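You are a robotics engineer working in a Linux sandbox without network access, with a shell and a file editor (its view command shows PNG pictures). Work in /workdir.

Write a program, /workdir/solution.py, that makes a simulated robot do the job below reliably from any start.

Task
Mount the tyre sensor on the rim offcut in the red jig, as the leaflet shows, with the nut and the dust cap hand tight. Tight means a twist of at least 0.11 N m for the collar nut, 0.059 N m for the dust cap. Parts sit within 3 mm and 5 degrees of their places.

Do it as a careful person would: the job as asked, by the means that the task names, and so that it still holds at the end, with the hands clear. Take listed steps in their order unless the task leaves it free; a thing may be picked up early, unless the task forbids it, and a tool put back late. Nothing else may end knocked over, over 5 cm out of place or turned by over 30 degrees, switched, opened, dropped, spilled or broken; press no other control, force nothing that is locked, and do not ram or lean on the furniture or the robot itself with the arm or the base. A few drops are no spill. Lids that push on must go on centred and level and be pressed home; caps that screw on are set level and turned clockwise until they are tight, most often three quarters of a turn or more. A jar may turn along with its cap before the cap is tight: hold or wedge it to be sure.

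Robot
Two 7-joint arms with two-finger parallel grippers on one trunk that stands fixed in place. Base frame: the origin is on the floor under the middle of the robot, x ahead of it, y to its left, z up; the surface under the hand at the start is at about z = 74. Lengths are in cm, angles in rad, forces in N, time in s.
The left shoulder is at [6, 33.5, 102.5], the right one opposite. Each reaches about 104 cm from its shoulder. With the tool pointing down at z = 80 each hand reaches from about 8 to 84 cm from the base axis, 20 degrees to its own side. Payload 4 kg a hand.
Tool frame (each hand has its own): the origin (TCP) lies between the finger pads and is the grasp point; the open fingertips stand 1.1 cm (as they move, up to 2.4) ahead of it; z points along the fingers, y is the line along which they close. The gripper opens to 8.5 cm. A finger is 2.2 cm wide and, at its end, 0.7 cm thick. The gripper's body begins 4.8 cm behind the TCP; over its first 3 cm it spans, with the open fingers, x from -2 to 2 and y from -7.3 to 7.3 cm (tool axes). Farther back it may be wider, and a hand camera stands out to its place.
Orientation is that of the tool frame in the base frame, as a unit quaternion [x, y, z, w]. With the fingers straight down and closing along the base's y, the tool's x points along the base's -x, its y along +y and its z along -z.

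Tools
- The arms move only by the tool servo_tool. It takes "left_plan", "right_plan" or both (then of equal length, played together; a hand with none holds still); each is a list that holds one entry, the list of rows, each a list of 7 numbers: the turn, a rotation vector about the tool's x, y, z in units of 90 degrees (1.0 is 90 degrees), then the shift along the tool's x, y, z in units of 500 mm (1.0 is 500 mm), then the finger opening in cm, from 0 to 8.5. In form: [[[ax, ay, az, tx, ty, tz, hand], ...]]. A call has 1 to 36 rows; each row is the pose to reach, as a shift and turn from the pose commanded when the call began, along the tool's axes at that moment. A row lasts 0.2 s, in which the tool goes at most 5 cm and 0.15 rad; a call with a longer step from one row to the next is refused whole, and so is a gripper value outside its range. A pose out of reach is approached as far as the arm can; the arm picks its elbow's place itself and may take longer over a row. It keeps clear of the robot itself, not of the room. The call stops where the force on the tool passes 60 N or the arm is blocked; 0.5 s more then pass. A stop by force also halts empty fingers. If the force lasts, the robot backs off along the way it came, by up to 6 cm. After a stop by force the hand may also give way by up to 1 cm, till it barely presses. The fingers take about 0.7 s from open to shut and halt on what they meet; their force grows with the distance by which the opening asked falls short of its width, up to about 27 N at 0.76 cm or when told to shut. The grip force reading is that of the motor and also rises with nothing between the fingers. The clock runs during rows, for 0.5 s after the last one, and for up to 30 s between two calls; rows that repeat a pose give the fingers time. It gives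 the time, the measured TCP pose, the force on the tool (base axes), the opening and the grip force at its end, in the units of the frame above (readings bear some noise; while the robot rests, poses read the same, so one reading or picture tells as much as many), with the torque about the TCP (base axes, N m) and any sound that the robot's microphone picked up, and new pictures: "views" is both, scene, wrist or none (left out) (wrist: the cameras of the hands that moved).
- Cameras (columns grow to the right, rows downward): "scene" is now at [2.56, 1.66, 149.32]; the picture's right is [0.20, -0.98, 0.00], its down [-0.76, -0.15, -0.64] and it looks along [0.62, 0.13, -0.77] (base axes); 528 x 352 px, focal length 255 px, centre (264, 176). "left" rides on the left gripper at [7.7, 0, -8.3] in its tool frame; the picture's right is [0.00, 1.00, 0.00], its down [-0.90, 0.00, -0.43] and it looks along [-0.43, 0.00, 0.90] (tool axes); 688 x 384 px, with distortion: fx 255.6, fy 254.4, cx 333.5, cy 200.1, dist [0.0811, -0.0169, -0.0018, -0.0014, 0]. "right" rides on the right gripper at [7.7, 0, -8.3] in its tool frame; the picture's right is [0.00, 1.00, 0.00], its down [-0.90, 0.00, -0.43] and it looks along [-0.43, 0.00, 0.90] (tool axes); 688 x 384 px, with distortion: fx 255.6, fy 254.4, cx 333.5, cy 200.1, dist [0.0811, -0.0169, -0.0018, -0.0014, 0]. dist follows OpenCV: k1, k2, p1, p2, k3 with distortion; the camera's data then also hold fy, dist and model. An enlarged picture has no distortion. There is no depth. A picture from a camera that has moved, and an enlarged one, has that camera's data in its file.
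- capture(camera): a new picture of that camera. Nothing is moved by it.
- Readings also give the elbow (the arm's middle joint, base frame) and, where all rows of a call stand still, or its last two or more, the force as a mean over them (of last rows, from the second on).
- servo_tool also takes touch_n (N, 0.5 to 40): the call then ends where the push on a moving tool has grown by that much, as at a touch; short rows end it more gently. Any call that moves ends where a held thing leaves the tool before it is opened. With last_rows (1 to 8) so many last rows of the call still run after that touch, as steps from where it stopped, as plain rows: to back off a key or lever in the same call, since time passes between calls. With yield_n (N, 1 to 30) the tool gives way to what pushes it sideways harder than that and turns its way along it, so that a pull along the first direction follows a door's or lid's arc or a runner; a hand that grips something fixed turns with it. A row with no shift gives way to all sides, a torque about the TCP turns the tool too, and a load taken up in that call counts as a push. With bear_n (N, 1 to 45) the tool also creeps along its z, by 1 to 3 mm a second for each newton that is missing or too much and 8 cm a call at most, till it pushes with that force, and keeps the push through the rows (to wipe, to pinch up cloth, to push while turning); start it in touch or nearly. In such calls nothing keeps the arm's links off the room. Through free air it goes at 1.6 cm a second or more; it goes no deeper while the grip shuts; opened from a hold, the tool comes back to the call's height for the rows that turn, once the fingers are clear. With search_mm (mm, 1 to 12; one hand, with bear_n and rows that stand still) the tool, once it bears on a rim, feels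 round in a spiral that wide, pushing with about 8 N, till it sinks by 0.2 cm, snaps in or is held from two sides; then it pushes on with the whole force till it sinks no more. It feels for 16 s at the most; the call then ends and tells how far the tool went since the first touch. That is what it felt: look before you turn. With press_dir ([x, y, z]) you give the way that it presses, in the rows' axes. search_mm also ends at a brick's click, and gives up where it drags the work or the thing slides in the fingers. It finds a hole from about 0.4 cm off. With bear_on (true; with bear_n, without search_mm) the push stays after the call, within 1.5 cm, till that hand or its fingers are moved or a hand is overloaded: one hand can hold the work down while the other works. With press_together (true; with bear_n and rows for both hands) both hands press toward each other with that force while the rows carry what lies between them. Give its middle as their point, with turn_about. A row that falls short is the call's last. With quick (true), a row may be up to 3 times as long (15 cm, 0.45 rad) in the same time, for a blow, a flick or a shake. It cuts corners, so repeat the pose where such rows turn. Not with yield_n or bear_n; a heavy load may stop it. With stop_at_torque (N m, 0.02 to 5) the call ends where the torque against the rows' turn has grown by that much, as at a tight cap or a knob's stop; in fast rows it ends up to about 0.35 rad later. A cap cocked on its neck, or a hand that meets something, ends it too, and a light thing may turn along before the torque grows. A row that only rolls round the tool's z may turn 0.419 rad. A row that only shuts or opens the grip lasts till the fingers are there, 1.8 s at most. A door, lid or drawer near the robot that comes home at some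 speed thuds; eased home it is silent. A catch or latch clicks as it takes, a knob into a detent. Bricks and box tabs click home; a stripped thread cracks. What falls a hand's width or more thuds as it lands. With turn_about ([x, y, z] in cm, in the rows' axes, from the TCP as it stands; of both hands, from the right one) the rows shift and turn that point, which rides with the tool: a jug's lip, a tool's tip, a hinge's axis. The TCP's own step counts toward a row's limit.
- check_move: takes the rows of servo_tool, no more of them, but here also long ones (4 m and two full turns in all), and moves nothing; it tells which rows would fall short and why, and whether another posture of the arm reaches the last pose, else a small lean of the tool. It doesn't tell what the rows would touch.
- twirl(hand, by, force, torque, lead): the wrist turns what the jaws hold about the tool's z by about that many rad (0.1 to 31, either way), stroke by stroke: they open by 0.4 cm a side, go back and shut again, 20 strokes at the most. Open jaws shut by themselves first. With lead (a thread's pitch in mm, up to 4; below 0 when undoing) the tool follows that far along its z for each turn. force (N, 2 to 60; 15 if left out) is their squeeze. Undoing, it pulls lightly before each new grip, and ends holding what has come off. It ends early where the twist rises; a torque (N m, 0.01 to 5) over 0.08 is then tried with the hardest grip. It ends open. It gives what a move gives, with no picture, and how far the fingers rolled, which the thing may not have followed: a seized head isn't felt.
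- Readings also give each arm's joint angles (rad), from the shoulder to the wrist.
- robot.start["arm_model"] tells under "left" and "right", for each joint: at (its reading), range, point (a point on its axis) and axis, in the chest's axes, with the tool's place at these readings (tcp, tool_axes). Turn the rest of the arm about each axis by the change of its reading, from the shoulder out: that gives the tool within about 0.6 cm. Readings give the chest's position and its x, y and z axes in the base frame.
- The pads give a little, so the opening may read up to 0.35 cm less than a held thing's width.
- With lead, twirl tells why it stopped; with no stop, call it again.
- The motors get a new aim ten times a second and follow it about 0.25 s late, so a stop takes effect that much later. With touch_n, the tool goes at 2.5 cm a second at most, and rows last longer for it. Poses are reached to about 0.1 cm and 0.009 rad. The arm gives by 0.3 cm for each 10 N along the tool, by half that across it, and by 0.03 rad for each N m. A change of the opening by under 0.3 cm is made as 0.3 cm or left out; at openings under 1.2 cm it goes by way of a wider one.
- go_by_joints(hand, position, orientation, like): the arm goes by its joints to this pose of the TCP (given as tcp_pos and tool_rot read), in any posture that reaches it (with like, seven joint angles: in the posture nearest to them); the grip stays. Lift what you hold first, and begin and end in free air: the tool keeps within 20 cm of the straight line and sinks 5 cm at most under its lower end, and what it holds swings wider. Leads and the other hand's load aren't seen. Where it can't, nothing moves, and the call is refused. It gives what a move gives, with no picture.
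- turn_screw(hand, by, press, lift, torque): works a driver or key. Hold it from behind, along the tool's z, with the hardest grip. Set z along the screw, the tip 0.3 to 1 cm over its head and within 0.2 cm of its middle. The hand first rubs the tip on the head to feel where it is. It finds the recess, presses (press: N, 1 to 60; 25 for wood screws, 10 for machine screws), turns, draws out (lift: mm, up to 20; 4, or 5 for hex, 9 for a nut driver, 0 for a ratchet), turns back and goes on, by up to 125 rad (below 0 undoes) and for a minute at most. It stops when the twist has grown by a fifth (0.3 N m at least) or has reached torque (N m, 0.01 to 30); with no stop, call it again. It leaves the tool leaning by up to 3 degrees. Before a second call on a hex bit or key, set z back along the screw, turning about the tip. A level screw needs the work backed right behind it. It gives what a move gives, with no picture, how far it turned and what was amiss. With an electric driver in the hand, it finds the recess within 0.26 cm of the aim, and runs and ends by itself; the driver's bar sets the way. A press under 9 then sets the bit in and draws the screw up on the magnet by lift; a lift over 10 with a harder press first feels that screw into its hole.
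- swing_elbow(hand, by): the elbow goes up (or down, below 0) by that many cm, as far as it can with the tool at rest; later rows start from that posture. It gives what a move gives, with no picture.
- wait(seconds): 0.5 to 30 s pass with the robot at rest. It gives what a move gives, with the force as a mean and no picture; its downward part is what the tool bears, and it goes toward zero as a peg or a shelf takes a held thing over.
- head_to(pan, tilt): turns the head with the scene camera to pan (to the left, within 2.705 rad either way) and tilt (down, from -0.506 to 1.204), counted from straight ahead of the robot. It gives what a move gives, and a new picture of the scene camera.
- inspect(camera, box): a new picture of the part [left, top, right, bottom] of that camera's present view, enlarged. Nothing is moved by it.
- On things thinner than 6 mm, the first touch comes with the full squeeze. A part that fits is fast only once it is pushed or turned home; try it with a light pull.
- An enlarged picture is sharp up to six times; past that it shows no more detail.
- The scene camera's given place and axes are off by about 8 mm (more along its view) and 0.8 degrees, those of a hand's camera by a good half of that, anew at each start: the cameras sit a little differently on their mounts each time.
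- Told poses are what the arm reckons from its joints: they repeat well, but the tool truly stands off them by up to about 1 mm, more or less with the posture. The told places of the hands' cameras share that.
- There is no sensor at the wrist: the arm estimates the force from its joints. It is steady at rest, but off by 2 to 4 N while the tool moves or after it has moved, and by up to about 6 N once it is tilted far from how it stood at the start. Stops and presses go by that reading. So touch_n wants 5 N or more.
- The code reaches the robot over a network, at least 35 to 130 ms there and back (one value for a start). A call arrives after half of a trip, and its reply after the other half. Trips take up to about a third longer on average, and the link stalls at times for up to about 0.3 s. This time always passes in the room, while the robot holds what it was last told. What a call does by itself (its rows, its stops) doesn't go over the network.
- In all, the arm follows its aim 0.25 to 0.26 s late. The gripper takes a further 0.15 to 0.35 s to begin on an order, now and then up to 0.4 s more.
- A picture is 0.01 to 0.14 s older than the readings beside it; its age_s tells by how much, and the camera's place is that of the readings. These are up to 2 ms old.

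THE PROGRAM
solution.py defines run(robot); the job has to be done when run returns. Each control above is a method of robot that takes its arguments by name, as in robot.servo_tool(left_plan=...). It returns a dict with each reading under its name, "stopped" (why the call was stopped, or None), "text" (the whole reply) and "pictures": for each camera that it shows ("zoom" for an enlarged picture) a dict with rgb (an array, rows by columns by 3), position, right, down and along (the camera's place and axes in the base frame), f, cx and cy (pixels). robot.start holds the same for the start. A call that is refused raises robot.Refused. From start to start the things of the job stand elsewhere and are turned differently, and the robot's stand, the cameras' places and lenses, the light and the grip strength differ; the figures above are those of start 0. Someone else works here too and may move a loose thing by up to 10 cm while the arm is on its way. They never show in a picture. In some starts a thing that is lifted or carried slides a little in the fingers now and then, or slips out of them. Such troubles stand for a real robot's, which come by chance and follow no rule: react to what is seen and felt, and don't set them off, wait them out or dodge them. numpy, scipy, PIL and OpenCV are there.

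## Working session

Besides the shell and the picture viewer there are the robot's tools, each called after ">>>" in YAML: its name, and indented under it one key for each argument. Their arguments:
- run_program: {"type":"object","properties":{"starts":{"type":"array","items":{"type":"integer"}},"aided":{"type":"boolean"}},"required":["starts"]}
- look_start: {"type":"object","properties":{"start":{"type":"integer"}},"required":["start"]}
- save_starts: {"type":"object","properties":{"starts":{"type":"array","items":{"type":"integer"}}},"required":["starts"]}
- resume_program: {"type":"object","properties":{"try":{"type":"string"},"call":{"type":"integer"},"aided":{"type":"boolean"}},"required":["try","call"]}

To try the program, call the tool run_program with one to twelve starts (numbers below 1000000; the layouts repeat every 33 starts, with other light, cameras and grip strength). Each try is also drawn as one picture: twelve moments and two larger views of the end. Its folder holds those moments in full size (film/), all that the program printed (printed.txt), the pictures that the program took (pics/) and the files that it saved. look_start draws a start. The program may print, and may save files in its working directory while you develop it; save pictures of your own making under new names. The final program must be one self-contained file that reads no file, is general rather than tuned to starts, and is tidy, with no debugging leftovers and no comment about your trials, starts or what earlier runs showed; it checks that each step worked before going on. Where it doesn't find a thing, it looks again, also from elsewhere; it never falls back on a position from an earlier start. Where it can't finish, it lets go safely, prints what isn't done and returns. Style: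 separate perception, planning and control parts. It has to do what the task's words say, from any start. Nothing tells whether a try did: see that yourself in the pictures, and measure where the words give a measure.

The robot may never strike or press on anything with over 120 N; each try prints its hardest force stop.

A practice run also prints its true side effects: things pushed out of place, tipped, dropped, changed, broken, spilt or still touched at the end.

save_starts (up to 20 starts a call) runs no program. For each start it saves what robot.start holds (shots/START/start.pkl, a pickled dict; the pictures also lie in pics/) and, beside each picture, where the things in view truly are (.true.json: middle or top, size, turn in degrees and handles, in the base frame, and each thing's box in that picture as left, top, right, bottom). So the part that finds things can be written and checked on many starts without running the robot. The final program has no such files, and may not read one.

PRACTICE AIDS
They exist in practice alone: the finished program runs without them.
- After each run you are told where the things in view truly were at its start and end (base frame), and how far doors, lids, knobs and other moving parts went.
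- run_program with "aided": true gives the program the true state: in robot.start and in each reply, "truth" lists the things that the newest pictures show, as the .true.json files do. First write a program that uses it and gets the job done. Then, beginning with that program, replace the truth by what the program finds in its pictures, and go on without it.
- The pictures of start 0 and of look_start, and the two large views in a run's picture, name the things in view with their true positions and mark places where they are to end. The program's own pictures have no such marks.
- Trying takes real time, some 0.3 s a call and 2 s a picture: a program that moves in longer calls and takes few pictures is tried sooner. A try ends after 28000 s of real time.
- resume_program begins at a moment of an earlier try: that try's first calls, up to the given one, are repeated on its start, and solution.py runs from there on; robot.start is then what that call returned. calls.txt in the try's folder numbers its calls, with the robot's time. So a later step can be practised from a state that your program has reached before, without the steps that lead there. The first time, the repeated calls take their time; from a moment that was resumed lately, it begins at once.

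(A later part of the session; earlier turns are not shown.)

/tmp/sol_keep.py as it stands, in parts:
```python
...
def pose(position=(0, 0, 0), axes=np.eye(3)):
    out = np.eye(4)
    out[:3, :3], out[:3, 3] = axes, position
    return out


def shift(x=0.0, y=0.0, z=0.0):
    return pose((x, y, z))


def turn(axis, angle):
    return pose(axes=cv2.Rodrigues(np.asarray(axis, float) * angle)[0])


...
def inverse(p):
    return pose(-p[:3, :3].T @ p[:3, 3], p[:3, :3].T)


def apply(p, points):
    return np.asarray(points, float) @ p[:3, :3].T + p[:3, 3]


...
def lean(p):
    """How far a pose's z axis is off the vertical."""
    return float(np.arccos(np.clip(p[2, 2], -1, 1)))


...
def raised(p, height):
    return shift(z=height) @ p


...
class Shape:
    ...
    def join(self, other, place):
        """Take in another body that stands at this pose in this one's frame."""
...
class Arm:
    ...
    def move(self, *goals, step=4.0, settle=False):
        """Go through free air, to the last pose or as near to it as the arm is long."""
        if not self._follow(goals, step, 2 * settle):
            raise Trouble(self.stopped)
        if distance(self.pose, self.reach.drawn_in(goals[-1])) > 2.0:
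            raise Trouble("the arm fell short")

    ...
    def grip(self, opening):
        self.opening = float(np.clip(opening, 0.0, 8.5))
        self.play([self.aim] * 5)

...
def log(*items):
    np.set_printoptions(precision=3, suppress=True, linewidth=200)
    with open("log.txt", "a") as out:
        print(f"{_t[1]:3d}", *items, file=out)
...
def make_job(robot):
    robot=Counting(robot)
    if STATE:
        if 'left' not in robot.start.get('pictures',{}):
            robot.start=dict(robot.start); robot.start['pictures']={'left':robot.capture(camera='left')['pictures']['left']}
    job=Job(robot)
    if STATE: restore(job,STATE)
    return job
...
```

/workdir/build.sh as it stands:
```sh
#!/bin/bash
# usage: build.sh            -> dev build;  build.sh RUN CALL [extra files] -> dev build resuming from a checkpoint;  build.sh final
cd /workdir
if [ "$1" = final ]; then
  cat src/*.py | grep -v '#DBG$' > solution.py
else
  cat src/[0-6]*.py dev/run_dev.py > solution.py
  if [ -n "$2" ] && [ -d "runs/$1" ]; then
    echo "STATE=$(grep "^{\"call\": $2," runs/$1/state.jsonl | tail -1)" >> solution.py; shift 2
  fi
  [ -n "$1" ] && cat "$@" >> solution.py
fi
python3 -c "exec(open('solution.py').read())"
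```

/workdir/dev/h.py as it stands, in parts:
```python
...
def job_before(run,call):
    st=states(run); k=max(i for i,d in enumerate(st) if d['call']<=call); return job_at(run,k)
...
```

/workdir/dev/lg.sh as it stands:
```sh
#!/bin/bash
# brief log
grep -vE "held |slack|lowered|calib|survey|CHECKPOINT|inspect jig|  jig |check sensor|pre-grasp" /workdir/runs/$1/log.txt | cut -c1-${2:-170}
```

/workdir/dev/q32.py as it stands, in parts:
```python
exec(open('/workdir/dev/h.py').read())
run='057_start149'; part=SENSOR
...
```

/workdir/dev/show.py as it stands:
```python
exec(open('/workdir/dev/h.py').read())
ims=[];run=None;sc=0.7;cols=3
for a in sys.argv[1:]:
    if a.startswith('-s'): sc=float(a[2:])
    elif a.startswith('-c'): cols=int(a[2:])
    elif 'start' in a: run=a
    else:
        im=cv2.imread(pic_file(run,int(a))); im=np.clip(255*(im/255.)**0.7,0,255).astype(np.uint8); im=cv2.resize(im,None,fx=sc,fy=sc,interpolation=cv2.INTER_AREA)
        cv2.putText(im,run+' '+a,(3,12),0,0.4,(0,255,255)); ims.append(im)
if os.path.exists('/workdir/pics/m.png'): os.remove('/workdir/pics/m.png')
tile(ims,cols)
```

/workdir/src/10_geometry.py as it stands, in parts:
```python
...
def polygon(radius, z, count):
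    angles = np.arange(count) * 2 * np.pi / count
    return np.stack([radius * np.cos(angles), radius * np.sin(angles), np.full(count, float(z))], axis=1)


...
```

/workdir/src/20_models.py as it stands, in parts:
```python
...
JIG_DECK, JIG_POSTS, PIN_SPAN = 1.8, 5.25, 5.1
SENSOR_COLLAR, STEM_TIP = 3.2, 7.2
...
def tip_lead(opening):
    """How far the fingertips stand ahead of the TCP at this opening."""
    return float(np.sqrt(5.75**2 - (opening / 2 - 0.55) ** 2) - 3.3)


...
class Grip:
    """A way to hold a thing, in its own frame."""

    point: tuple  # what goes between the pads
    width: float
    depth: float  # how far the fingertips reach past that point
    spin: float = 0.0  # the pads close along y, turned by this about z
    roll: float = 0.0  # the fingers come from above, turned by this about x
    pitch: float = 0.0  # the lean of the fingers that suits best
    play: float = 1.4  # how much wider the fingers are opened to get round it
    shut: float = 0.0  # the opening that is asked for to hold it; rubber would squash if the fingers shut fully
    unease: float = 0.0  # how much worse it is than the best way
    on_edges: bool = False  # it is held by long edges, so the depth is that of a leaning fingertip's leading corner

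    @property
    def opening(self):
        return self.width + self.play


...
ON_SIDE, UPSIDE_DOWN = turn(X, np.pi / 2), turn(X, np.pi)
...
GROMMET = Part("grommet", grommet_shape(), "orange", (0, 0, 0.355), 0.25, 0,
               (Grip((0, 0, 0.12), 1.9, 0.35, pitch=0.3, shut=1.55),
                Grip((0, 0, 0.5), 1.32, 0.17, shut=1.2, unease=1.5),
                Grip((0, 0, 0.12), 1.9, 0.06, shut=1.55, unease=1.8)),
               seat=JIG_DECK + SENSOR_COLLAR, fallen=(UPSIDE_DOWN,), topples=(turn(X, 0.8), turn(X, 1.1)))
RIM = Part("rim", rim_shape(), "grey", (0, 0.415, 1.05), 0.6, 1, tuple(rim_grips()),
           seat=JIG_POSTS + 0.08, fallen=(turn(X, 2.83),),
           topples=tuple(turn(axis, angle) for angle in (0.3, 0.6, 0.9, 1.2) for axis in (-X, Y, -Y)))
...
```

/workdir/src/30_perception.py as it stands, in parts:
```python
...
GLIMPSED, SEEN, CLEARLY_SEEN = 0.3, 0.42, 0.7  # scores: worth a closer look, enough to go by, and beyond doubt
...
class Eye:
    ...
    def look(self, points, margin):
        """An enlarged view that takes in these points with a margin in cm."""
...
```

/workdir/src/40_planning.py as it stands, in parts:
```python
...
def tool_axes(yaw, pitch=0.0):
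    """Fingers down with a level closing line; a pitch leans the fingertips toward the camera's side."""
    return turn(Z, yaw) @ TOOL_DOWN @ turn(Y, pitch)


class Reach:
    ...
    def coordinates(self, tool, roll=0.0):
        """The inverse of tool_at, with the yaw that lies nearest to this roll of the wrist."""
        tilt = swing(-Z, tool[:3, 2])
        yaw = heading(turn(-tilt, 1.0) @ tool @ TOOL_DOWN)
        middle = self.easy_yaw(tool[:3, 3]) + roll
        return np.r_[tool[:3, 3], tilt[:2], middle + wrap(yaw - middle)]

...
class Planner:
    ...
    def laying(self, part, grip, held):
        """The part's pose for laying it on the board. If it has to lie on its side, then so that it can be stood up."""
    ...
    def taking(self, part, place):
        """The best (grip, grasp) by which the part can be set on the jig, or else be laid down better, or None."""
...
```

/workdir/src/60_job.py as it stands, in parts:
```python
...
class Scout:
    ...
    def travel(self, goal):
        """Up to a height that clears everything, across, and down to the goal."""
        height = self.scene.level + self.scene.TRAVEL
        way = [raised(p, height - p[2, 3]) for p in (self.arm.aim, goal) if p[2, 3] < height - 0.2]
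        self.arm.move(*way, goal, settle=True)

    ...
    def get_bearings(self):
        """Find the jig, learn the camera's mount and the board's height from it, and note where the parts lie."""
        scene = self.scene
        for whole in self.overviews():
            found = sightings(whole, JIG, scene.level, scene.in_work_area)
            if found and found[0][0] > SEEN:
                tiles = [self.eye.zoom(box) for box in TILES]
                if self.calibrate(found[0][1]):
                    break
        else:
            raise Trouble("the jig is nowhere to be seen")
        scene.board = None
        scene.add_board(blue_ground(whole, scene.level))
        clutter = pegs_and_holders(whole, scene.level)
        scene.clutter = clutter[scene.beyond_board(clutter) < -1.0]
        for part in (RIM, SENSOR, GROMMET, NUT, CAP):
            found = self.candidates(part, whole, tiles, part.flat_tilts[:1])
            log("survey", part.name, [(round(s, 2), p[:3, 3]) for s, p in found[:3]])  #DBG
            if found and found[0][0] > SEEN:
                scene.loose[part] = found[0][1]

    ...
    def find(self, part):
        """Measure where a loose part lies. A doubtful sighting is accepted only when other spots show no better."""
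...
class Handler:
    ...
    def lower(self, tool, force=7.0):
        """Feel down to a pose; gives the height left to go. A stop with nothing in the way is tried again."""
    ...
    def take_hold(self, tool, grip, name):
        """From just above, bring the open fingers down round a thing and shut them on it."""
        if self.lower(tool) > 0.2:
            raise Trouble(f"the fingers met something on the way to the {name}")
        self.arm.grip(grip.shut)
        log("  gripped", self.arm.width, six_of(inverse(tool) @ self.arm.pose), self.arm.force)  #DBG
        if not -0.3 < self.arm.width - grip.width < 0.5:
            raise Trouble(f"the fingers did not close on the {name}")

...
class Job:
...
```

```bash
cd /workdir && cat > dev/q34.py <<'E'
import glob,re,numpy as np
num=lambda s:[float(x) for x in re.findall(r'-?\d+\.?\d*(?:e-?\d+)?',s)]
for f in sorted(glob.glob('/workdir/runs/0*_start*/log.txt')):
    if 'start171' in f or 'start148' in f: continue
    L=open(f).read().splitlines()
    for i,l in enumerate(L):
        if 'taking grommet' in l:
            g=re.findall(r'\[(.*?)\]',l)
            if len(g)<2: continue
            a,b=[num(x) for x in g[:2]]
            if len(a)<6 or abs(a[3])+abs(a[4])<0.2 and a[2]>75.7: continue
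            nxt=[m[4:70] for m in L[i+1:i+22] if any(k in m for k in ('gripped','TROUBLE','held','flat grommet'))][:4]
            print(f.split('/')[3],l.split()[3],np.round(a,2),np.round(b[2:],2),'|',' | '.join(re.sub(r'\s+',' ',x)[:32] for x in nxt))
E
python3 dev/q34.py | cut -c1-260 | head -30; grep -h "held" runs/060_start1{51,65,69,50}/log.txt | head -0; for s in 151 165 169 150; do awk '/taking grommet/{p=1} /STEP fit the grommet/{p=0} p&&/held|gripped|above/' runs/060_start$s/log.txt | cut -c1-100 | head -4; done
```

```text
038_start3 1 [58.89  5.08 75.16  0.    0.   -0.  ] [77.94  0.    0.    2.88] |  gripped 1.25 [-0.017 -0.007 -0. |  held 0.67 0.67 [ 0.027 -0.018 0 |  held 0.72 0.69 [ 0.01 -0.069 0. |  held 0.72 0.72 [ 0.01 -0.054 0.
038_start9 0 [61.49 12.84 82.21  0.21  0.    0.  ] [84.41 -0.09 -0.    1.57] |  gripped 1.88 [-0.012 -0.034 0.0 |  held 0.81 0.81 [0.054 0.002 0.0 |  held 0.84 0.83 [0.048 0.001 0.0 |  held 0.81 0.81 [ 0.002 -0.003 0
047_start70 0 [67.96 -6.87 75.82  0.29  0.1  -0.14] [ 7.802e+01 -9.000e-02 -2.000e-02  1.830e+00] |  gripped 1.89 [-0.026 0.016 0.04 |  held 0.56 0.56 [-0.008 0.04 -0. |  held 0.63 0.6 [-0.066 0.036 -0. |  held 0.58 0.58 [-0.005 0.007 -0
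050_start109 0 [ 68.04 -11.86  75.7    0.3    0.12  -0.52] [77.86 -0.14 -0.15  1.95] |  gripped 1.87 [ 0.042 0.027 0.00 |  held 0.4 0.4 [-0.015 0.033 -0.0 |  held 0.63 0.56 [-0.073 -0.045 - |  held 0.59 0.59 [0.003 0.008 0.0
055_start120 1 [53.1  11.96 75.17  0.    0.    0.  ] [77.94  0.    0.    2.57] |  gripped 1.28 [ 0.021 0.013 0.00 |  held 0.79 0.79 [ 0.013 -0.106 0 |  held 0.81 0.79 [-0.027 -0.112 0 |  held 0.75 0.75 [ 0.001 -0.004 0
 57   gripped 1.68 [-0.025 -0.043 -0.003 -0.002  0.004 -0.004] [-2.  -0.3  0. ]
 60     held 0.42 0.42 [-0.013 -0.106 -0.01 ] [-0.001  0.     0.001]
 60     held 0.76 0.73 [-0.159 -0.052 -0.023] [ 0.086  0.034 -0.077]
 63     held 0.72 0.72 [0.003 0.005 0.003] [ 0.002  0.    -0.002]
 56   gripped 1.64 [ 0.042 -0.013 -0.025  0.    -0.    -0.002] [ 1.2  0.8 -0.5]
 59     held 0.45 0.45 [-0.005 -0.004 -0.004] [-0. -0.  0.]
 59     held 0.58 0.55 [-0.175  0.04  -0.011] [-0.046  0.004  0.042]
 62     held 0.67 0.67 [0.006 0.103 0.005] [ 0.001 -0.    -0.001]
 55   gripped 1.73 [ 0.015 -0.032  0.057 -0.002  0.001  0.001] [-1.3  0.3  1.4]
 58     held 0.8 0.8 [-0.024  0.087 -0.017] [ 0.002  0.    -0.002]
 58     held 0.8 0.78 [-0.017  0.075 -0.057] [ 0.042 -0.034 -0.04 ]
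 61     held 0.8 0.8 [-0.003  0.001 -0.002] [ 0.002  0.    -0.002]
 56   gripped 1.88 [-0.004 -0.014  0.002 -0.002 -0.    -0.002] [ 0.5 -0.7  1.7]
 59     held 0.45 0.45 [-0.009 -0.041 -0.007] [-0.  0.  0.]
 59     held 0.78 0.77 [-0.146 -0.003 -0.068] [-0.044 -0.01   0.041]
 62     held 0.82 0.82 [-0.002  0.001 -0.001] [-0.002 -0.     0.002]
```

```bash
cd /workdir && grep CHECKPOINT runs/060_start171/log.txt | head -5 | tr '\n' ' '; cat > dev/x1.py <<'E'
def run(robot):
    job=make_job(robot); arm=job.arm; sc=job.scene
    place=job.scout.find(GROMMET)
    mid=apply(place,GROMMET.middle)
    for pitch,tipz in ((0.0,0.05),(0.0,0.3)):
        tool=shift(*mid[:2],sc.level+tipz)@tool_axes(1.98+0*np.pi,pitch)@shift(z=-tip_lead(1.9))
        arm.opening=3.0
        job.scout.travel(raised(tool,2.0)); log('left',job.handler.lower(tool))
        for o in (2.2,1.85,1.5,1.2):
            arm.grip(o); r=robot.wait(seconds=0.5); log(o,arm.width,r['left_width'],r['left_finger_force'],arm.pose[:3,3]); job.eye.look([mid],1.3)
        arm.move(raised(tool,1.5),step=0.5); job.eye.look([mid],1.8); log('lifted',arm.width)
        arm.move(tool,step=0.5); arm.grip(3.0); arm.move(raised(tool,1.5),step=0.5); job.eye.look([mid],1.8)
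E
./build.sh 060_start171 60 dev/x1.py
```

```text
 21 CHECKPOINT  48 CHECKPOINT  60 CHECKPOINT  71 CHECKPOINT  83 CHECKPOINT 
```

>>> resume_program:
  try: "060_start171"
  call: 60

```text
start 171: the program ran to its end; ended at 166 s after 45 calls; force stops 0; side effects: none; picture: runs/061_start171/film.png
truly, at the start (base frame, cm): valve jig middle [60.5, 11.6, 78.3], turned 61.0 degrees; upright tyre sensor middle [60.0, 29.0, 78.7], turned -90.0 degrees; sealing grommet middle [68.0, -7.0, 76.3], turned -90.0 degrees; wheel rim offcut middle [70.9, 31.0, 76.9], turned -90.0 degrees; collar nut middle [59.5, -4.1, 76.0], turned 151.0 degrees; dust cap middle [48.0, -7.4, 75.9], turned 63.0 degrees; blue parts board middle [63.0, 9.0, 75.1], turned -90.0 degrees
truly, at the end (base frame, cm): valve jig middle [60.5, 11.6, 78.3], turned 61.0 degrees; upright tyre sensor middle [60.6, 11.6, 80.5], turned -119.0 degrees; sealing grommet middle [67.1, -4.8, 75.5], turned 93.0 degrees; wheel rim offcut middle [70.9, 31.0, 76.9], turned -90.0 degrees; collar nut middle [59.5, -4.1, 76.0], turned 151.0 degrees; dust cap middle [48.0, -7.4, 75.9], turned 63.0 degrees; blue parts board middle [63.0, 9.0, 75.1], turned -90.0 degrees; valve mount leaflet middle [89.8, 9.0, 87.3], turned -90.0 degrees
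```

```bash
cd /workdir && cat runs/061_start171/log.txt | cut -c1-150; rm -f pics/m.png; python3 dev/show.py 061_start171 $(awk 'NR>2{printf "%s ",$1}' runs/061_start171/pics.txt) -s0.5 -c3
```

```text
 64   flat grommet [(147, 0.96, array([67.029, -4.591,  0.711,  3.129, -0.   ,  0.028]))]
 64   leaning grommet [(149, 0.95, array([67.036, -4.573,  0.769,  2.948, -0.28 , -0.081])), (147, 0.96, array([67.029, -4.591,  0.711,  3.129, -0.   
 66   lowered -0.02 [1.3 0.5 4. ]
 66 left -0.015249066447537984
 67 2.2 2.24 2.24 0.1 [67.01 -4.58 77.72]
 69 1.85 1.88 1.83 0.9 [67.01 -4.58 77.72]
 71 1.5 1.48 1.48 1.2 [67.02 -4.58 77.76]
 73 1.2 1.25 1.25 1.7 [67.   -4.61 77.76]
 76 lifted 1.25
 82   lowered 0.0 [ 0.7 -0.2  1.9]
 82 left 0.004750933552472247
 83 2.2 2.2 2.2 0.0 [67.07 -4.65 77.97]
 85 1.85 1.88 1.83 0.2 [67.08 -4.66 77.98]
 87 1.5 1.53 1.48 0.1 [67.08 -4.66 78.  ]
 89 1.2 1.25 1.25 1.9 [67.07 -4.65 78.  ]
 92 lifted 1.25
```

View /workdir/pics/m.png

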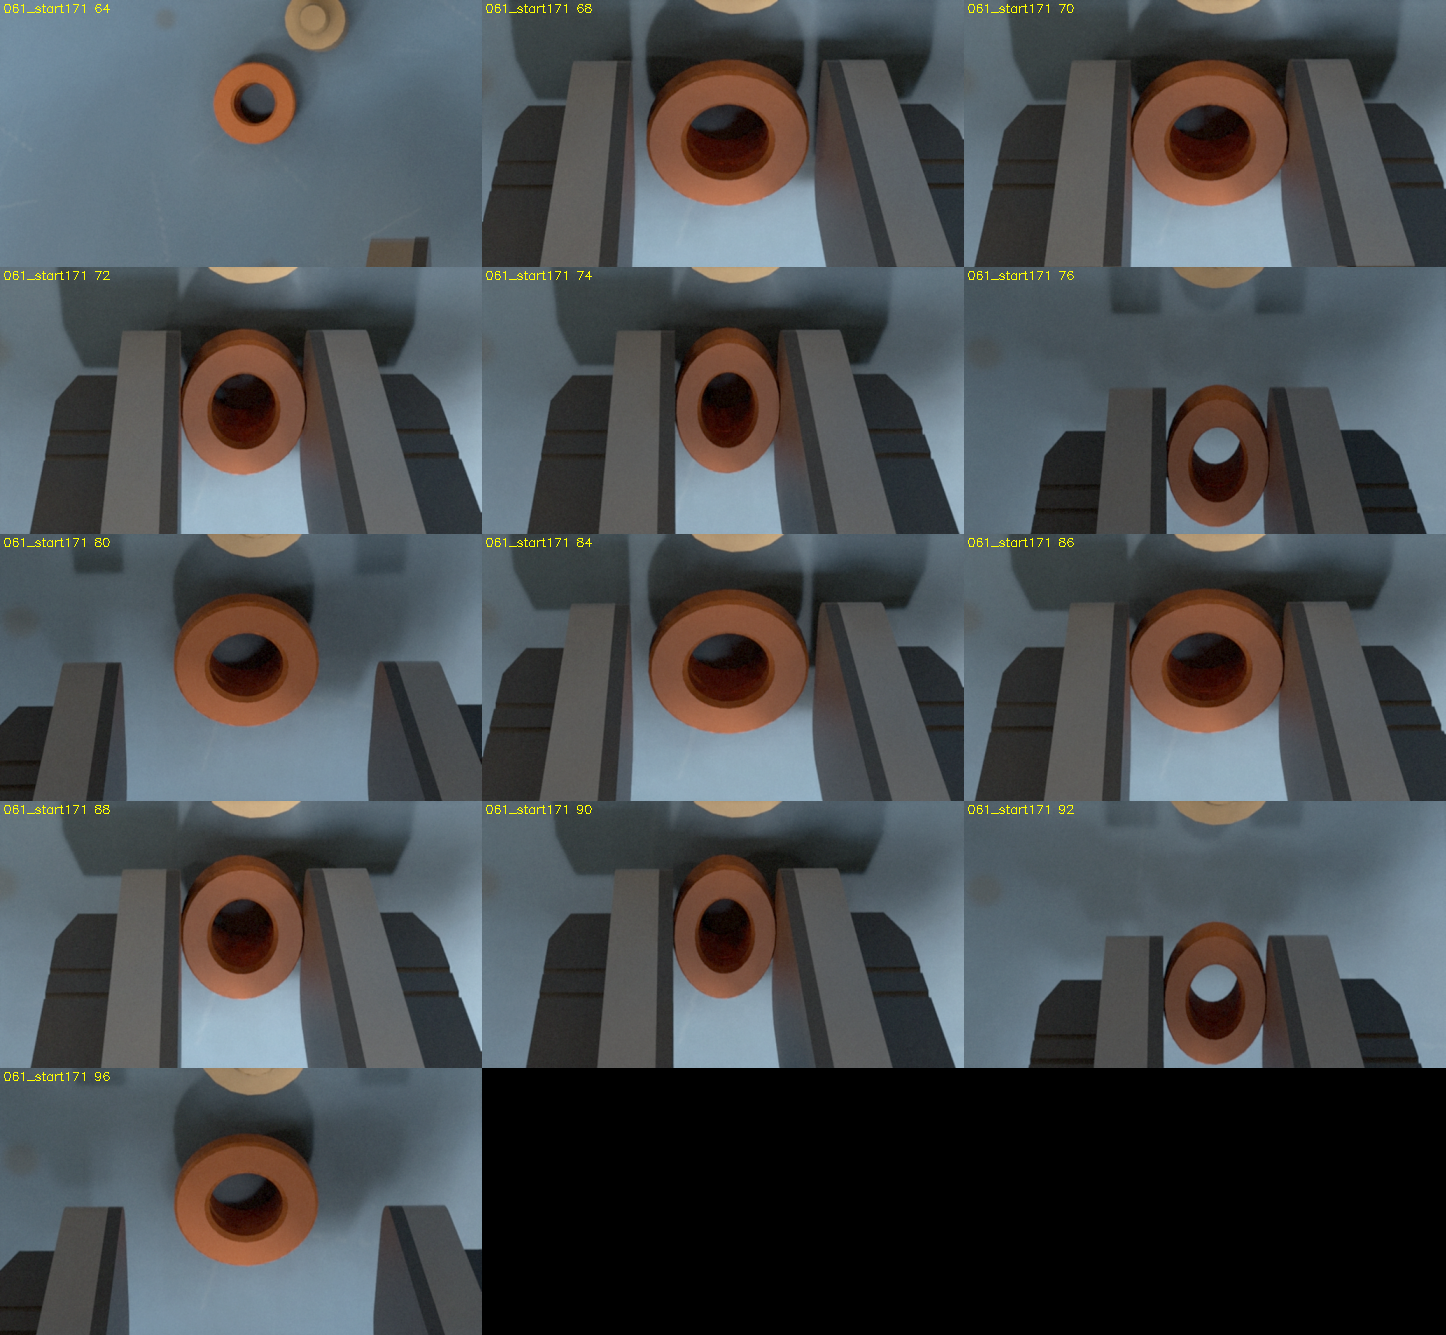

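```bash
cd /workdir && cat > dev/q35.py <<'E'
import glob,re,numpy as np
num=lambda s:[float(x) for x in re.findall(r'-?\d+\.?\d*(?:e-?\d+)?',s)]
R=[]
for f in sorted(glob.glob('/workdir/runs/0[4-6]*_start*/log.txt')):
    L=open(f).read().splitlines(); last=''
    for i,l in enumerate(L):
        if 'taking' in l or 'slide jig' in l: last=l[4:24]
        if 'gripped' in l:
            g=re.findall(r'\[(.*?)\]',l); F=num(g[1]); 
            nxt=[m[4:60] for m in L[i+1:i+6] if 'TROUBLE' in m][:1]
            R.append((round(float(np.hypot(F[0],F[1])),1),F[2],l.split()[2],last,f.split('/')[3],nxt))
R.sort(reverse=True); print(len(R))
for r in R[:16]: print(*r)
E
python3 dev/q35.py; dev/lg.sh 055_start120 120 | sed -n '/fit the sensor/,/fit the grommet/p' | head
```

```text
717
13.6 1.3 6.0 taking rim 0 [70.57  060_start166 ["TROUBLE Trouble('the arm fell short') 6.0 [70.35 24.22 7"]
7.6 20.5 2.62 taking rim 26 [71.79 057_start145 ["TROUBLE Trouble('the fingers did not close on the rim') "]
5.6 5.2 5.61 taking rim 0 [67.927 060_start166 []
5.2 5.2 5.89 taking rim 14 [63.17 057_start146 []
4.7 1.7 1.6 taking collar nut 1  057_start144 []
4.5 15.6 1.13 taking rim 1 [74.229 050_start113 ["TROUBLE Trouble('the fingers did not close on the rim') "]
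4.3 1.3 1.27 taking dust cap 0 [7 040_start20 []
4.3 0.7 1.29 taking dust cap 0 [  060_start166 []
4.3 0.0 5.61 taking rim 0 [70.581 060_start166 ["TROUBLE Dropped('a part slipped out of the fingers') 0.0"]
3.9 5.6 0.76 taking grommet 2 [57 057_start148 ["TROUBLE Trouble('the fingers did not close on the gromme"]
3.9 4.2 5.88 taking rim 19 [51.97 053_start110 []
3.8 2.1 0.52 taking rim 30 [67.84 057_start141 []
3.8 0.1 3.59 slide jig [-0.409  2 049_start85 []
3.7 1.4 3.6 slide jig [1.787 1.2 042_start46 []
3.7 0.7 1.6 taking collar nut 1  048_start81 []
3.5 2.9 1.48 taking sensor 0 [66. 057_start144 []
 50 STEP fit the sensor None
 54   flat grommet [(184, 0.85, array([ 67.989, -16.916,   0.848,   0.008,   0.012,   0.   ]))]
 54 taking grommet 0 [ 67.993 -16.919  76.013   0.      0.      0.   ] [ 67.59  -16.453  78.126  -0.227  -0.196   2.285]
 58   gripped 1.82 [ 0.013  0.007  0.027 -0.003 -0.001  0.002] [-2.  -0.4  1.9]
 59 placing grommet 1.1 [65.968  4.742 82.256  0.223 -0.199  3.991]
 62     sagged 0.4 [-0.206 -0.003  0.437] [ 0.029 -0.442  0.012]
 62 TROUBLE Trouble('the grommet lies awry in the fingers') 1.82 [65.99  4.72 89.63]
 62 parking grommet [53.373 11.721 75.846  0.653  0.464 -0.177] [53.919 10.783 77.731  0.433  0.252  2.095]
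 76   flat grommet [(147, 0.77, array([53.108, 11.953, -0.048, -0.016, -0.037, -0.   ]))]
 76 taking grommet 1 [53.095 11.958 75.165  0.     0.     0.   ] [53.095 11.958 77.943  0.     0.     2.571]
```

```bash
cd /workdir && python3 - <<'E'
p='src/20_models.py'
s=open(p).read()
old='''               (Grip((0, 0, 0.12), 1.9, 0.35, pitch=0.3, shut=1.55),
                Grip((0, 0, 0.5), 1.32, 0.17, shut=1.2, unease=1.5),
                Grip((0, 0, 0.12), 1.9, 0.06, shut=1.55, unease=1.8)),
'''
new='''               (Grip((0, 0, 0.12), 1.9, 0.35, pitch=0.3, shut=1.2), Grip((0, 0, 0.5), 1.32, 0.17, shut=1.2, unease=1.5),
                Grip((0, 0, 0.12), 1.9, 0.55, pitch=2.6, shut=1.2, give=0.5, on_edges=True)),
'''
assert old in s
s=s.replace(old,new)
old='''    unease: float = 0.0  # how much worse it is than the best way
    on_edges: bool = False  # it is held by long edges, so the depth is that of a leaning fingertip's leading corner
'''
new='''    give: float = 0.0  # how far it may be squashed
    unease: float = 0.0  # how much worse it is than the best way
    on_edges: bool = False  # it is held by its edges, so the depth is that of a leaning fingertip's leading corner
'''
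assert old in s
s=s.replace(old,new)
s=s.replace("shut: float = 0.0  # the opening that is asked for to hold it; rubber would squash if the fingers shut fully","shut: float = 0.0  # the opening that is asked for to hold it")
open(p,'w').write(s)

p='src/60_job.py'
s=open(p).read()
old='''        if not -0.3 < self.arm.width - grip.width < 0.5:
'''
new='''        if not -0.3 - grip.give < self.arm.width - grip.width < 0.5 or np.linalg.norm(self.arm.force[:2]) > 10:
'''
assert old in s
s=s.replace(old,new)
old='''            if found and found[0][0] > SEEN:
                scene.loose[part] = found[0][1]
'''
new='''            if found and found[0][0] > SEEN:
                scene.loose[part] = found[0][1]
        if GROMMET in scene.loose:  # it hides its peg
            scene.clutter = np.vstack([scene.clutter, apply(scene.loose[GROMMET], polygon(0.7, -0.2, 12))])
'''
assert old in s
s=s.replace(old,new)
open(p,'w').write(s)
E
grep -n "def polygon" -A4 src/10_geometry.py; grep -h "survey grommet\|survey collar" runs/060_start1{50,53,67,71}/log.txt | cut -c1-120
cat > dev/x2.py <<'E'
_r0=restore
def restore(job,d):
    _r0(job,d); job.scene.clutter=np.vstack([job.scene.clutter,apply(shift(68,-6.9,75.95),polygon(0.7,-0.2,12))])
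_mount3=Job.mount
def _m3(self,part):
    if part is RIM: raise SystemExit
    return _mount3(self,part)
Job.mount=_m3
_do=Job.do
def _do2(self):
    with contextlib.suppress(SystemExit): _do(self)
Job.do=_do2
E
./build.sh 060_start171 60 dev/x2.py
```

```text
96:def polygon(radius, z, count):
97-    angles = np.arange(count) * 2 * np.pi / count
98-    return np.stack([radius * np.cos(angles), radius * np.sin(angles), np.full(count, float(z))], axis=1)
99-
100-
 21 survey grommet [(0.84, array([73.322, -7.189, 75.292]))]
 21 survey collar nut [(0.83, array([ 68.157, -14.14 ,  75.181])), (0.57, array([68.796,  5.031, 75.195])), (0.45, array
 21 survey grommet [(0.86, array([ 68.32 , -17.469,  75.233])), (0.35, array([60.213, 21.69 , 75.179]))]
 21 survey collar nut [(0.71, array([ 63.185, -24.412,  75.113])), (0.6, array([60.067, 16.696, 75.088])), (0.55, array(
 21 survey grommet [(0.88, array([68.327, -7.242, 75.285]))]
 21 survey collar nut [(0.79, array([ 63.219, -14.269,  75.117])), (0.54, array([60.114, 27.057, 75.074])), (0.53, array
 21 survey grommet [(0.88, array([68.164, -7.125, 75.402])), (0.4, array([60.018, 32.88 , 75.247]))]
 21 survey collar nut [(0.77, array([59.453, -4.103, 74.995])), (0.65, array([59.957, 28.437, 75.091])), (0.59, array([6
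```

>>> resume_program:
  try: "060_start171"
  call: 60

```text
start 171: the program ran to its end; ended at 881 s after 223 calls; force stops 0; side effects: none; picture: runs/062_start171/film.png
truly, at the start (base frame, cm): valve jig middle [60.5, 11.6, 78.3], turned 61.0 degrees; upright tyre sensor middle [60.0, 29.0, 78.7], turned -90.0 degrees; sealing grommet middle [68.0, -7.0, 76.3], turned -90.0 degrees; wheel rim offcut middle [70.9, 31.0, 76.9], turned -90.0 degrees; collar nut middle [59.5, -4.1, 76.0], turned 151.0 degrees; dust cap middle [48.0, -7.4, 75.9], turned 63.0 degrees; blue parts board middle [63.0, 9.0, 75.1], turned -90.0 degrees
truly, at the end (base frame, cm): valve jig middle [60.5, 11.6, 78.3], turned 61.0 degrees; upright tyre sensor middle [60.6, 11.6, 80.5], turned -119.0 degrees; sealing grommet middle [55.0, 20.7, 75.5], turned 27.0 degrees; wheel rim offcut middle [70.9, 31.0, 76.9], turned -90.0 degrees; collar nut middle [59.5, -4.1, 76.0], turned 151.0 degrees; dust cap middle [48.0, -7.4, 75.9], turned 63.0 degrees; blue parts board middle [63.0, 9.0, 75.1], turned -90.0 degrees; valve mount leaflet middle [89.8, 9.0, 87.3], turned -90.0 degrees
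Stopped, as the fingers did not close on the grommet. Not done: fit the grommet, fit the rim, tighten the collar nut, tighten the dust cap, put the jig back.
```

```bash
cd /workdir && dev/lg.sh 062_start171 170 | grep -v "leaning " | head -50
```

```text
 64   flat grommet [(147, 0.96, array([67.024, -4.583,  0.733,  3.12 ,  0.   ,  0.014]))]
 64 taking grommet 2 [67.027 -4.591 75.949  3.142  0.     0.   ] [67.191 -3.445 77.753 -0.536  0.077  4.57 ]
 69   gripped 1.27 [ 0.035  0.063 -0.03   0.001 -0.001 -0.001] [2.  0.4 3.3]
 70 parking grommet [55.    20.5   75.949 -1.761  2.601 -0.   ] [56.04  19.896 77.761  0.272  0.469  2.618]
 82   flat grommet [(147, 0.96, array([54.983, 20.797,  0.82 ,  3.12 ,  0.   ,  0.003]))]
 83 taking grommet 2 [54.985 20.819 76.06   2.943  0.266 -0.05 ] [54.914 20.025 78.049  0.351 -0.031  1.482]
 88   gripped 1.25 [-0.028  0.008 -0.01   0.001  0.002 -0.002] [-1.1  0.8  2.8]
 89 parking grommet [55.    20.5   75.949  2.486  1.921  0.   ] [55.985 19.927 77.776  0.271  0.466  2.619]
 92     sagged 0.44 [-0.262 -0.093  0.77 ] [ 0.003 -0.36  -0.   ]
100   flat grommet [(148, 0.96, array([54.92 , 20.63 ,  0.801,  3.121, -0.   , -0.01 ]))]
101 taking grommet 2 [54.925 20.651 76.075  2.924 -0.022 -0.031] [55.178 19.929 78.077  0.316  0.116  1.737]
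106   gripped 1.25 [-0.025 -0.026 -0.016  0.003 -0.001  0.   ] [0.7 1.5 6.4]
107 parking grommet [55.    20.5   75.949  2.861  1.297  0.   ] [55.989 19.924 77.78   0.273  0.468  2.619]
109     sagged 0.19 [0.184 0.05  0.806] [ 0.01   0.362 -0.008]
117   flat grommet [(148, 0.96, array([54.749, 20.621,  0.75 ,  3.117, -0.   , -0.016]))]
118 taking grommet 2 [54.746 20.612 75.949  3.142 -0.    -0.   ] [55.856 20.286 77.753  0.153  0.52   2.856]
122   gripped 1.27 [-0.016  0.004 -0.022  0.005  0.003  0.002] [ 1.2 -1.3  3.9]
123 parking grommet [55.    20.5   75.949  3.12  -0.366  0.   ] [55.997 19.917 77.78   0.272  0.465  2.619]
125     sagged 0.28 [-0.177  0.022  0.514] [-0.016 -0.217  0.007]
134   flat grommet [(148, 0.97, array([55.029, 20.725,  0.736,  3.13 , -0.   , -0.008]))]
135 taking grommet 2 [55.039 20.746 76.056  2.759 -1.077 -0.012] [54.709 20.    78.038  0.331 -0.146  1.155]
140   gripped 1.25 [ 0.02  -0.028 -0.051  0.001  0.002 -0.004] [ 0.4 -0.4  4.2]
141 parking grommet [55.    20.5   75.949  2.943  1.099  0.   ] [56.038 19.895 77.787  0.272  0.466  2.619]
144     sagged 0.4 [ 0.054 -0.109  0.182] [ 0.087 -0.214 -0.005]
153   flat grommet [(147, 0.96, array([54.506, 20.556,  0.754,  3.126,  0.   , -0.002]))]
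154 taking grommet 2 [54.506 20.57  76.039  2.945  0.555 -0.047] [54.483 19.691 77.993  0.394 -0.011  1.544]
159   gripped 1.25 [ 0.042 -0.068 -0.09  -0.    -0.002 -0.001] [ 2.3 -0.6  6.8]
160 parking grommet [55.    20.5   75.949  2.356  2.078  0.   ] [56.074 19.88  77.808  0.272  0.471  2.618]
163     sagged 0.19 [0.24  0.07  0.783] [-0.058  0.399 -0.053]
171   flat grommet [(147, 0.96, array([54.496, 20.82 ,  0.805,  3.132,  0.   , -0.001]))]
172 taking grommet 2 [54.496 20.837 76.041  2.939  0.56  -0.045] [54.486 19.966 78.     0.389 -0.005  1.559]
177   gripped 1.25 [ 0.039  0.025 -0.059 -0.001 -0.002 -0.001] [ 0.7 -2.2  3.9]
178 parking grommet [55.    20.5   75.949  2.367  2.065  0.   ] [56.058 19.891 77.784  0.271  0.471  2.618]
181     sagged 0.21 [ 0.23  -0.055  0.82 ] [ 0.006  0.387 -0.004]
189   flat grommet [(145, 0.96, array([54.428, 20.878,  0.791,  3.123, -0.   , -0.056]))]
190 taking grommet 2 [54.431 20.893 76.057  2.912  0.551 -0.07 ] [54.389 20.315 78.049  0.258 -0.019  1.498]
195   gripped 1.2 [-0.053 -0.022 -0.039  0.001  0.002  0.003] [ 1.2 -0.6  3.8]
196 parking grommet [55.    20.5   75.949  2.301  2.139  0.   ] [55.781 20.051 77.86   0.219  0.381  2.618]
198     sagged 0.11 [-0.484 -0.105  1.521] [ 0.106 -0.259 -0.015]
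206   flat grommet [(147, 0.96, array([54.483, 20.874,  0.807,  3.128, -0.   , -0.016]))]
207 taking grommet 2 [54.487 20.895 76.058  2.949  0.26  -0.064] [54.053 20.192 78.036  0.31  -0.196  1.152]
212   gripped 1.2 [ 0.022 -0.06  -0.053 -0.001  0.002 -0.003] [-0.7 -1.7  3.7]
213 parking grommet [55.    20.5   75.949  2.129  2.31   0.   ] [56.042 19.897 77.787  0.27   0.467  2.618]
216     sagged 0.15 [-0.091 -0.105  0.283] [ 0.076 -0.388 -0.011]
224   flat grommet [(147, 0.96, array([54.35 , 20.944,  0.786,  3.125, -0.   , -0.037]))]
225 taking grommet 2 [54.363 20.96  76.051  2.643 -1.359 -0.053] [55.278 22.087 77.629 -0.555  0.451  4.03 ]
230   gripped 1.27 [-0.054  0.017 -0.072  0.001  0.001 -0.004] [ 1.  -0.7  3.8]
231 parking grommet [55.    20.5   75.949 -1.189  2.908 -0.   ] [55.992 19.921 77.843  0.273  0.467  2.619]
234     sagged 0.37 [-0.069  0.052  0.411] [-0.011  0.035  0.007]
239    !! left hand out of reach, approached as far as the arm can: row 4 (row 4: joint 6 at its end (1 is at the shoulder); short by 0.9 cm and 0.0 rad)
```

```bash
cd /workdir && sed -i 's/pitch=2.6, shut=1.2, give=0.5/pitch=2.2, shut=1.2, give=0.5/' src/20_models.py && cat > dev/q36.py <<'E'
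exec(open('/workdir/dev/h.py').read())
job=job_before('060_start171',60); sc=job.scene; pl=job.planner; part=GROMMET
sc.loose.pop(part,None)
for xy in ((67.0,-4.6),(55,20.6),(72,22),(50,0)):
    place=shift(*xy,sc.level+0.71)@turn(X,np.pi); t=time.time()
    r=pl.taking(part,place)
    if not r: print(xy,None); continue
    grip,grasp=r; tg=pl.laying(part,grip,inverse(grasp))
    print(xy,part.grips.index(grip),job.arm.reach.coordinates(place@grasp),'->',round(lean(tg),2),tg[2,3]-sc.level,job.arm.reach.coordinates(tg@grasp),round(time.time()-t))
E
OMP_NUM_THREADS=1 timeout 570 python3 -u dev/q36.py
```

```text
(67.0, -4.6) 2 [66.09 -5.64 77.68  0.48 -0.42  0.86] -> 3.14 0.7099999999999937 [50.5   4.12 77.68  0.64 -0.    1.57] 35
(55, 20.6) 2 [56.16 21.35 77.68 -0.35  0.54  3.71] -> 3.14 0.7099999999999937 [50.5   4.12 77.68  0.64  0.    1.57] 39
(72, 22) 2 [71.8  20.63 77.68  0.64 -0.09  1.43] -> 3.14 0.7099999999999937 [50.5   4.12 77.68  0.64  0.    1.57] 43
(50, 0) 2 [50.2  -1.37 77.68  0.64  0.09  1.71] -> 3.14 0.7099999999999937 [50.5   4.12 77.68  0.64  0.    1.57] 36
```

```bash
cd /workdir && sed -i 's/pitch=2.2, shut=1.2, give=0.5/pitch=-2.4, shut=1.2, give=0.5/' src/20_models.py && OMP_NUM_THREADS=1 timeout 570 python3 -u dev/q36.py
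```

```text
(67.0, -4.6) 2 [65.46 -4.15 77.58 -0.21 -0.71  2.86] -> 3.14 0.7099999999999937 [54.2  18.89 77.58 -0.64 -0.37  2.09] 34
(55, 20.6) 2 [53.09 19.37 77.16  0.56 -0.88  3.71] -> 1.1 3.8466469920583677 [54.4  20.79 80.56  0.5  -0.87  0.52] 18
(72, 22) 2 [70.65 22.87 77.58 -0.4  -0.62  2.57] -> 3.14 0.7099999999999937 [54.2  18.89 77.58 -0.64 -0.37  2.09] 30
(50, 0) 2 [47.82 -0.64 77.16  0.29 -1.    3.43] -> 1.1 3.8466469920583677 [54.4  20.79 80.56  0.5  -0.87  0.52] 18
```

```bash
cd /workdir && python3 - <<'E'
p='src/20_models.py'
s=open(p).read()
old='''Grip((0, 0, 0.12), 1.9, 0.55, pitch=-2.4, shut=1.2, give=0.5, on_edges=True)),
               seat=JIG_DECK + SENSOR_COLLAR, fallen=(UPSIDE_DOWN,), topples=(turn(X, 0.8), turn(X, 1.1)))
'''
new='''Grip((0, 0, -0.28), 1.9, 0.55, pitch=-2.2, shut=1.2, give=0.5)),
               seat=JIG_DECK + SENSOR_COLLAR, fallen=(UPSIDE_DOWN,), topples=(turn(X, 0.8), turn(X, 1.1), turn(X, 1.25)))
'''
assert old in s
s=s.replace(old,new)
s=s.replace("on_edges: bool = False  # it is held by its edges,","on_edges: bool = False  # it is held by long edges,")
open(p,'w').write(s)
E
OMP_NUM_THREADS=1 timeout 570 python3 -u dev/q36.py
```

```text
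(67.0, -4.6) 2 [65.72 -3.78 77.34 -0.51 -0.79  2.57] -> 1.25 3.9015353883878134 [54.65 20.93 80.15  0.47 -0.82  0.52] 22
(55, 20.6) 2 [53.63 19.72 77.18  0.56 -0.88  3.71] -> 1.25 2.4015353883878134 [54.75 20.99 78.8   0.42 -0.74  0.52] 20
(72, 22) 2 [70.54 22.43 77.34 -0.27 -0.9   2.86] -> 1.25 3.9015353883878134 [54.65 20.93 80.15  0.47 -0.82  0.52] 19
(50, 0) 2 [48.44 -0.46 77.18  0.29 -1.    3.43] -> 1.25 2.4015353883878134 [54.75 20.99 78.8   0.42 -0.74  0.52] 23
```

```bash
cd /workdir && ./build.sh 060_start171 60 dev/x2.py
```

```text
(no output)
```

>>> resume_program:
  try: "060_start171"
  call: 60

```text
start 171: the program ran to its end; ended at 1127 s after 504 calls; force stops 0; side effects: none; picture: runs/063_start171/film.png
truly, at the start (base frame, cm): valve jig middle [60.5, 11.6, 78.3], turned 61.0 degrees; upright tyre sensor middle [60.0, 29.0, 78.7], turned -90.0 degrees; sealing grommet middle [68.0, -7.0, 76.3], turned -90.0 degrees; wheel rim offcut middle [70.9, 31.0, 76.9], turned -90.0 degrees; collar nut middle [59.5, -4.1, 76.0], turned 151.0 degrees; dust cap middle [48.0, -7.4, 75.9], turned 63.0 degrees; blue parts board middle [63.0, 9.0, 75.1], turned -90.0 degrees
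truly, at the end (base frame, cm): valve jig middle [60.5, 11.6, 78.3], turned 61.0 degrees; upright tyre sensor middle [60.5, 11.6, 80.5], turned -119.0 degrees; sealing grommet middle [55.8, 21.8, 75.5], turned -21.0 degrees; wheel rim offcut middle [70.9, 31.0, 76.9], turned -90.0 degrees; collar nut middle [59.5, -4.1, 76.0], turned 151.0 degrees; dust cap middle [48.0, -7.4, 75.9], turned 63.0 degrees; blue parts board middle [63.0, 9.0, 75.1], turned -90.0 degrees; valve mount leaflet middle [89.8, 9.0, 87.3], turned -90.0 degrees
Stopped, as the grommet does not sit in its place. Not done: fit the grommet, fit the rim, tighten the collar nut, tighten the dust cap, put the jig back.
```

```bash
cd /workdir; dev/lg.sh 063_start171 170 | grep -v "leaning " | head -40
```

```text
 64   flat grommet [(147, 0.96, array([67.018, -4.582,  0.721,  3.121,  0.   ,  0.024]))]
 64 taking grommet 2 [67.023 -4.589 75.949  3.142  0.     0.   ] [67.24  -3.08  77.339 -0.932  0.134  1.428]
 69   gripped 1.27 [ 0.018 -0.018 -0.114  0.     0.    -0.001] [ 2.4 -0.1  3.1]
 70 parking grommet [56.208 21.832 79.141 -1.185  0.576 -1.023] [54.561 20.879 80.201  0.475 -0.822  0.525]
 73     sagged 0.42 [-0.134 -0.088  0.429] [ 0.106 -0.16   0.002]
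 82   flat grommet [(146, 0.97, array([57.935, 23.615,  0.715,  3.132,  0.   ,  0.036]))]
 83 taking grommet 2 [57.933 23.626 76.023  3.022  0.012  0.036] [57.312 22.265 77.412  0.861 -0.379  4.379]
 88   gripped 1.25 [ 0.079 -0.008 -0.079 -0.     0.001 -0.002] [-1.1 -1.3  6.5]
 89 parking grommet [56.208 21.832 77.641  0.459  1.319  1.466] [54.655 20.933 78.79   0.425 -0.735  0.525]
 93     sagged 0.34 [-0.141  0.073  0.383] [ 0.    -0.269  0.002]
102   flat grommet [(144, 0.97, array([57.657, 22.621,  0.769,  3.121,  0.   ,  0.038]))]
103 taking grommet 2 [57.65  22.621 76.015  1.703  2.522  0.069] [56.663 21.374 77.329  0.786 -0.601  4.177]
108   gripped 1.12 [ 0.119 -0.056 -0.108  0.001  0.001 -0.004] [-4.2  1.8  7.1]
109 parking grommet [56.208 21.832 79.141 -0.853  0.926 -0.383] [54.515 20.85  80.115  0.476 -0.821  0.527]
112     sagged 0.44 [-0.087 -0.004  0.382] [ 0.104 -0.15  -0.   ]
120   flat grommet [(145, 0.97, array([57.655, 22.823,  0.742,  3.125,  0.   ,  0.028]))]
121 taking grommet 2 [57.653 22.832 76.033  2.991  0.295  0.023] [57.037 21.487 77.44   0.85  -0.374  4.39 ]
126   gripped 1.2 [ 0.037 -0.084 -0.063  0.006  0.003  0.004] [-4.   0.6  6.5]
127 parking grommet [56.208 21.832 77.641  0.332  1.325  1.316] [54.686 20.96  78.811  0.421 -0.736  0.517]
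131     sagged 0.22 [ 0.144 -0.066  0.394] [0.1   0.3   0.016]
139   flat grommet [(140, 0.92, array([57.341, 24.877,  0.764,  3.068, -0.002,  0.094]))]
139 taking grommet 2 [57.36  24.852 75.949  2.792 -1.441 -0.   ] [56.255 23.801 77.339  0.649 -0.682  3.902]
143   gripped 1.25 [ 0.034  0.125 -0.123 -0.     0.002  0.001] [-1.7 -0.7  6.8]
144 parking grommet [56.208 21.832 79.141  0.847  1.253  1.885] [54.545 20.873 80.194  0.473 -0.821  0.522]
156   flat grommet [(186, 0.86, array([55.743, 21.72 ,  0.112, -0.009, -0.012,  0.   ]))]
157 taking grommet 1 [55.739 21.723 75.239  0.     0.     0.   ] [55.739 21.723 78.018  0.     0.     2.571]
161   gripped 1.25 [ 0.005 -0.007 -0.051  0.002  0.001 -0.002] [-0.3  0.8  7.2]
162 placing grommet 0.87 [60.491 11.766 83.069  0.001 -0.003  2.49 ]
164     sagged 0.11 [-0.292  0.071  1.116] [-0.113 -0.326  0.014]
164 TROUBLE Trouble('the grommet lies awry in the fingers') 1.2 [60.43 11.78 89.74]
164 parking grommet [55.    17.5   75.239  0.     0.     0.046] [55.001 17.493 78.069  0.001 -0.002  2.618]
166     sagged 0.1 [-0.221  0.049  0.796] [ 0.026 -0.309  0.004]
175   flat grommet [(0, 0.0, array([  0.   ,   0.   , -75.239,   0.   ,   0.   ,   0.   ]))]
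183 candidate grommet 0.89 [55.758 21.593 75.813 -3.14  -0.     0.002]
187   flat grommet [(190, 0.87, array([55.733, 21.753,  0.086, -0.014, -0.017,  0.   ]))]
188 taking grommet 1 [55.727 21.758 75.239  0.     0.     0.   ] [55.727 21.758 78.018  0.     0.     2.856]
192   gripped 1.25 [ 0.015  0.021  0.     0.003  0.004 -0.001] [ 1.7 -2.   2.4]
193 placing grommet 0.86 [60.479 11.761 83.018 -0.    -0.004  2.489]
195     sagged 0.13 [-0.261  0.083  1.156] [-0.12  -0.312  0.013]
195 TROUBLE Trouble('the grommet lies awry in the fingers') 1.2 [60.49 11.75 89.71]
```

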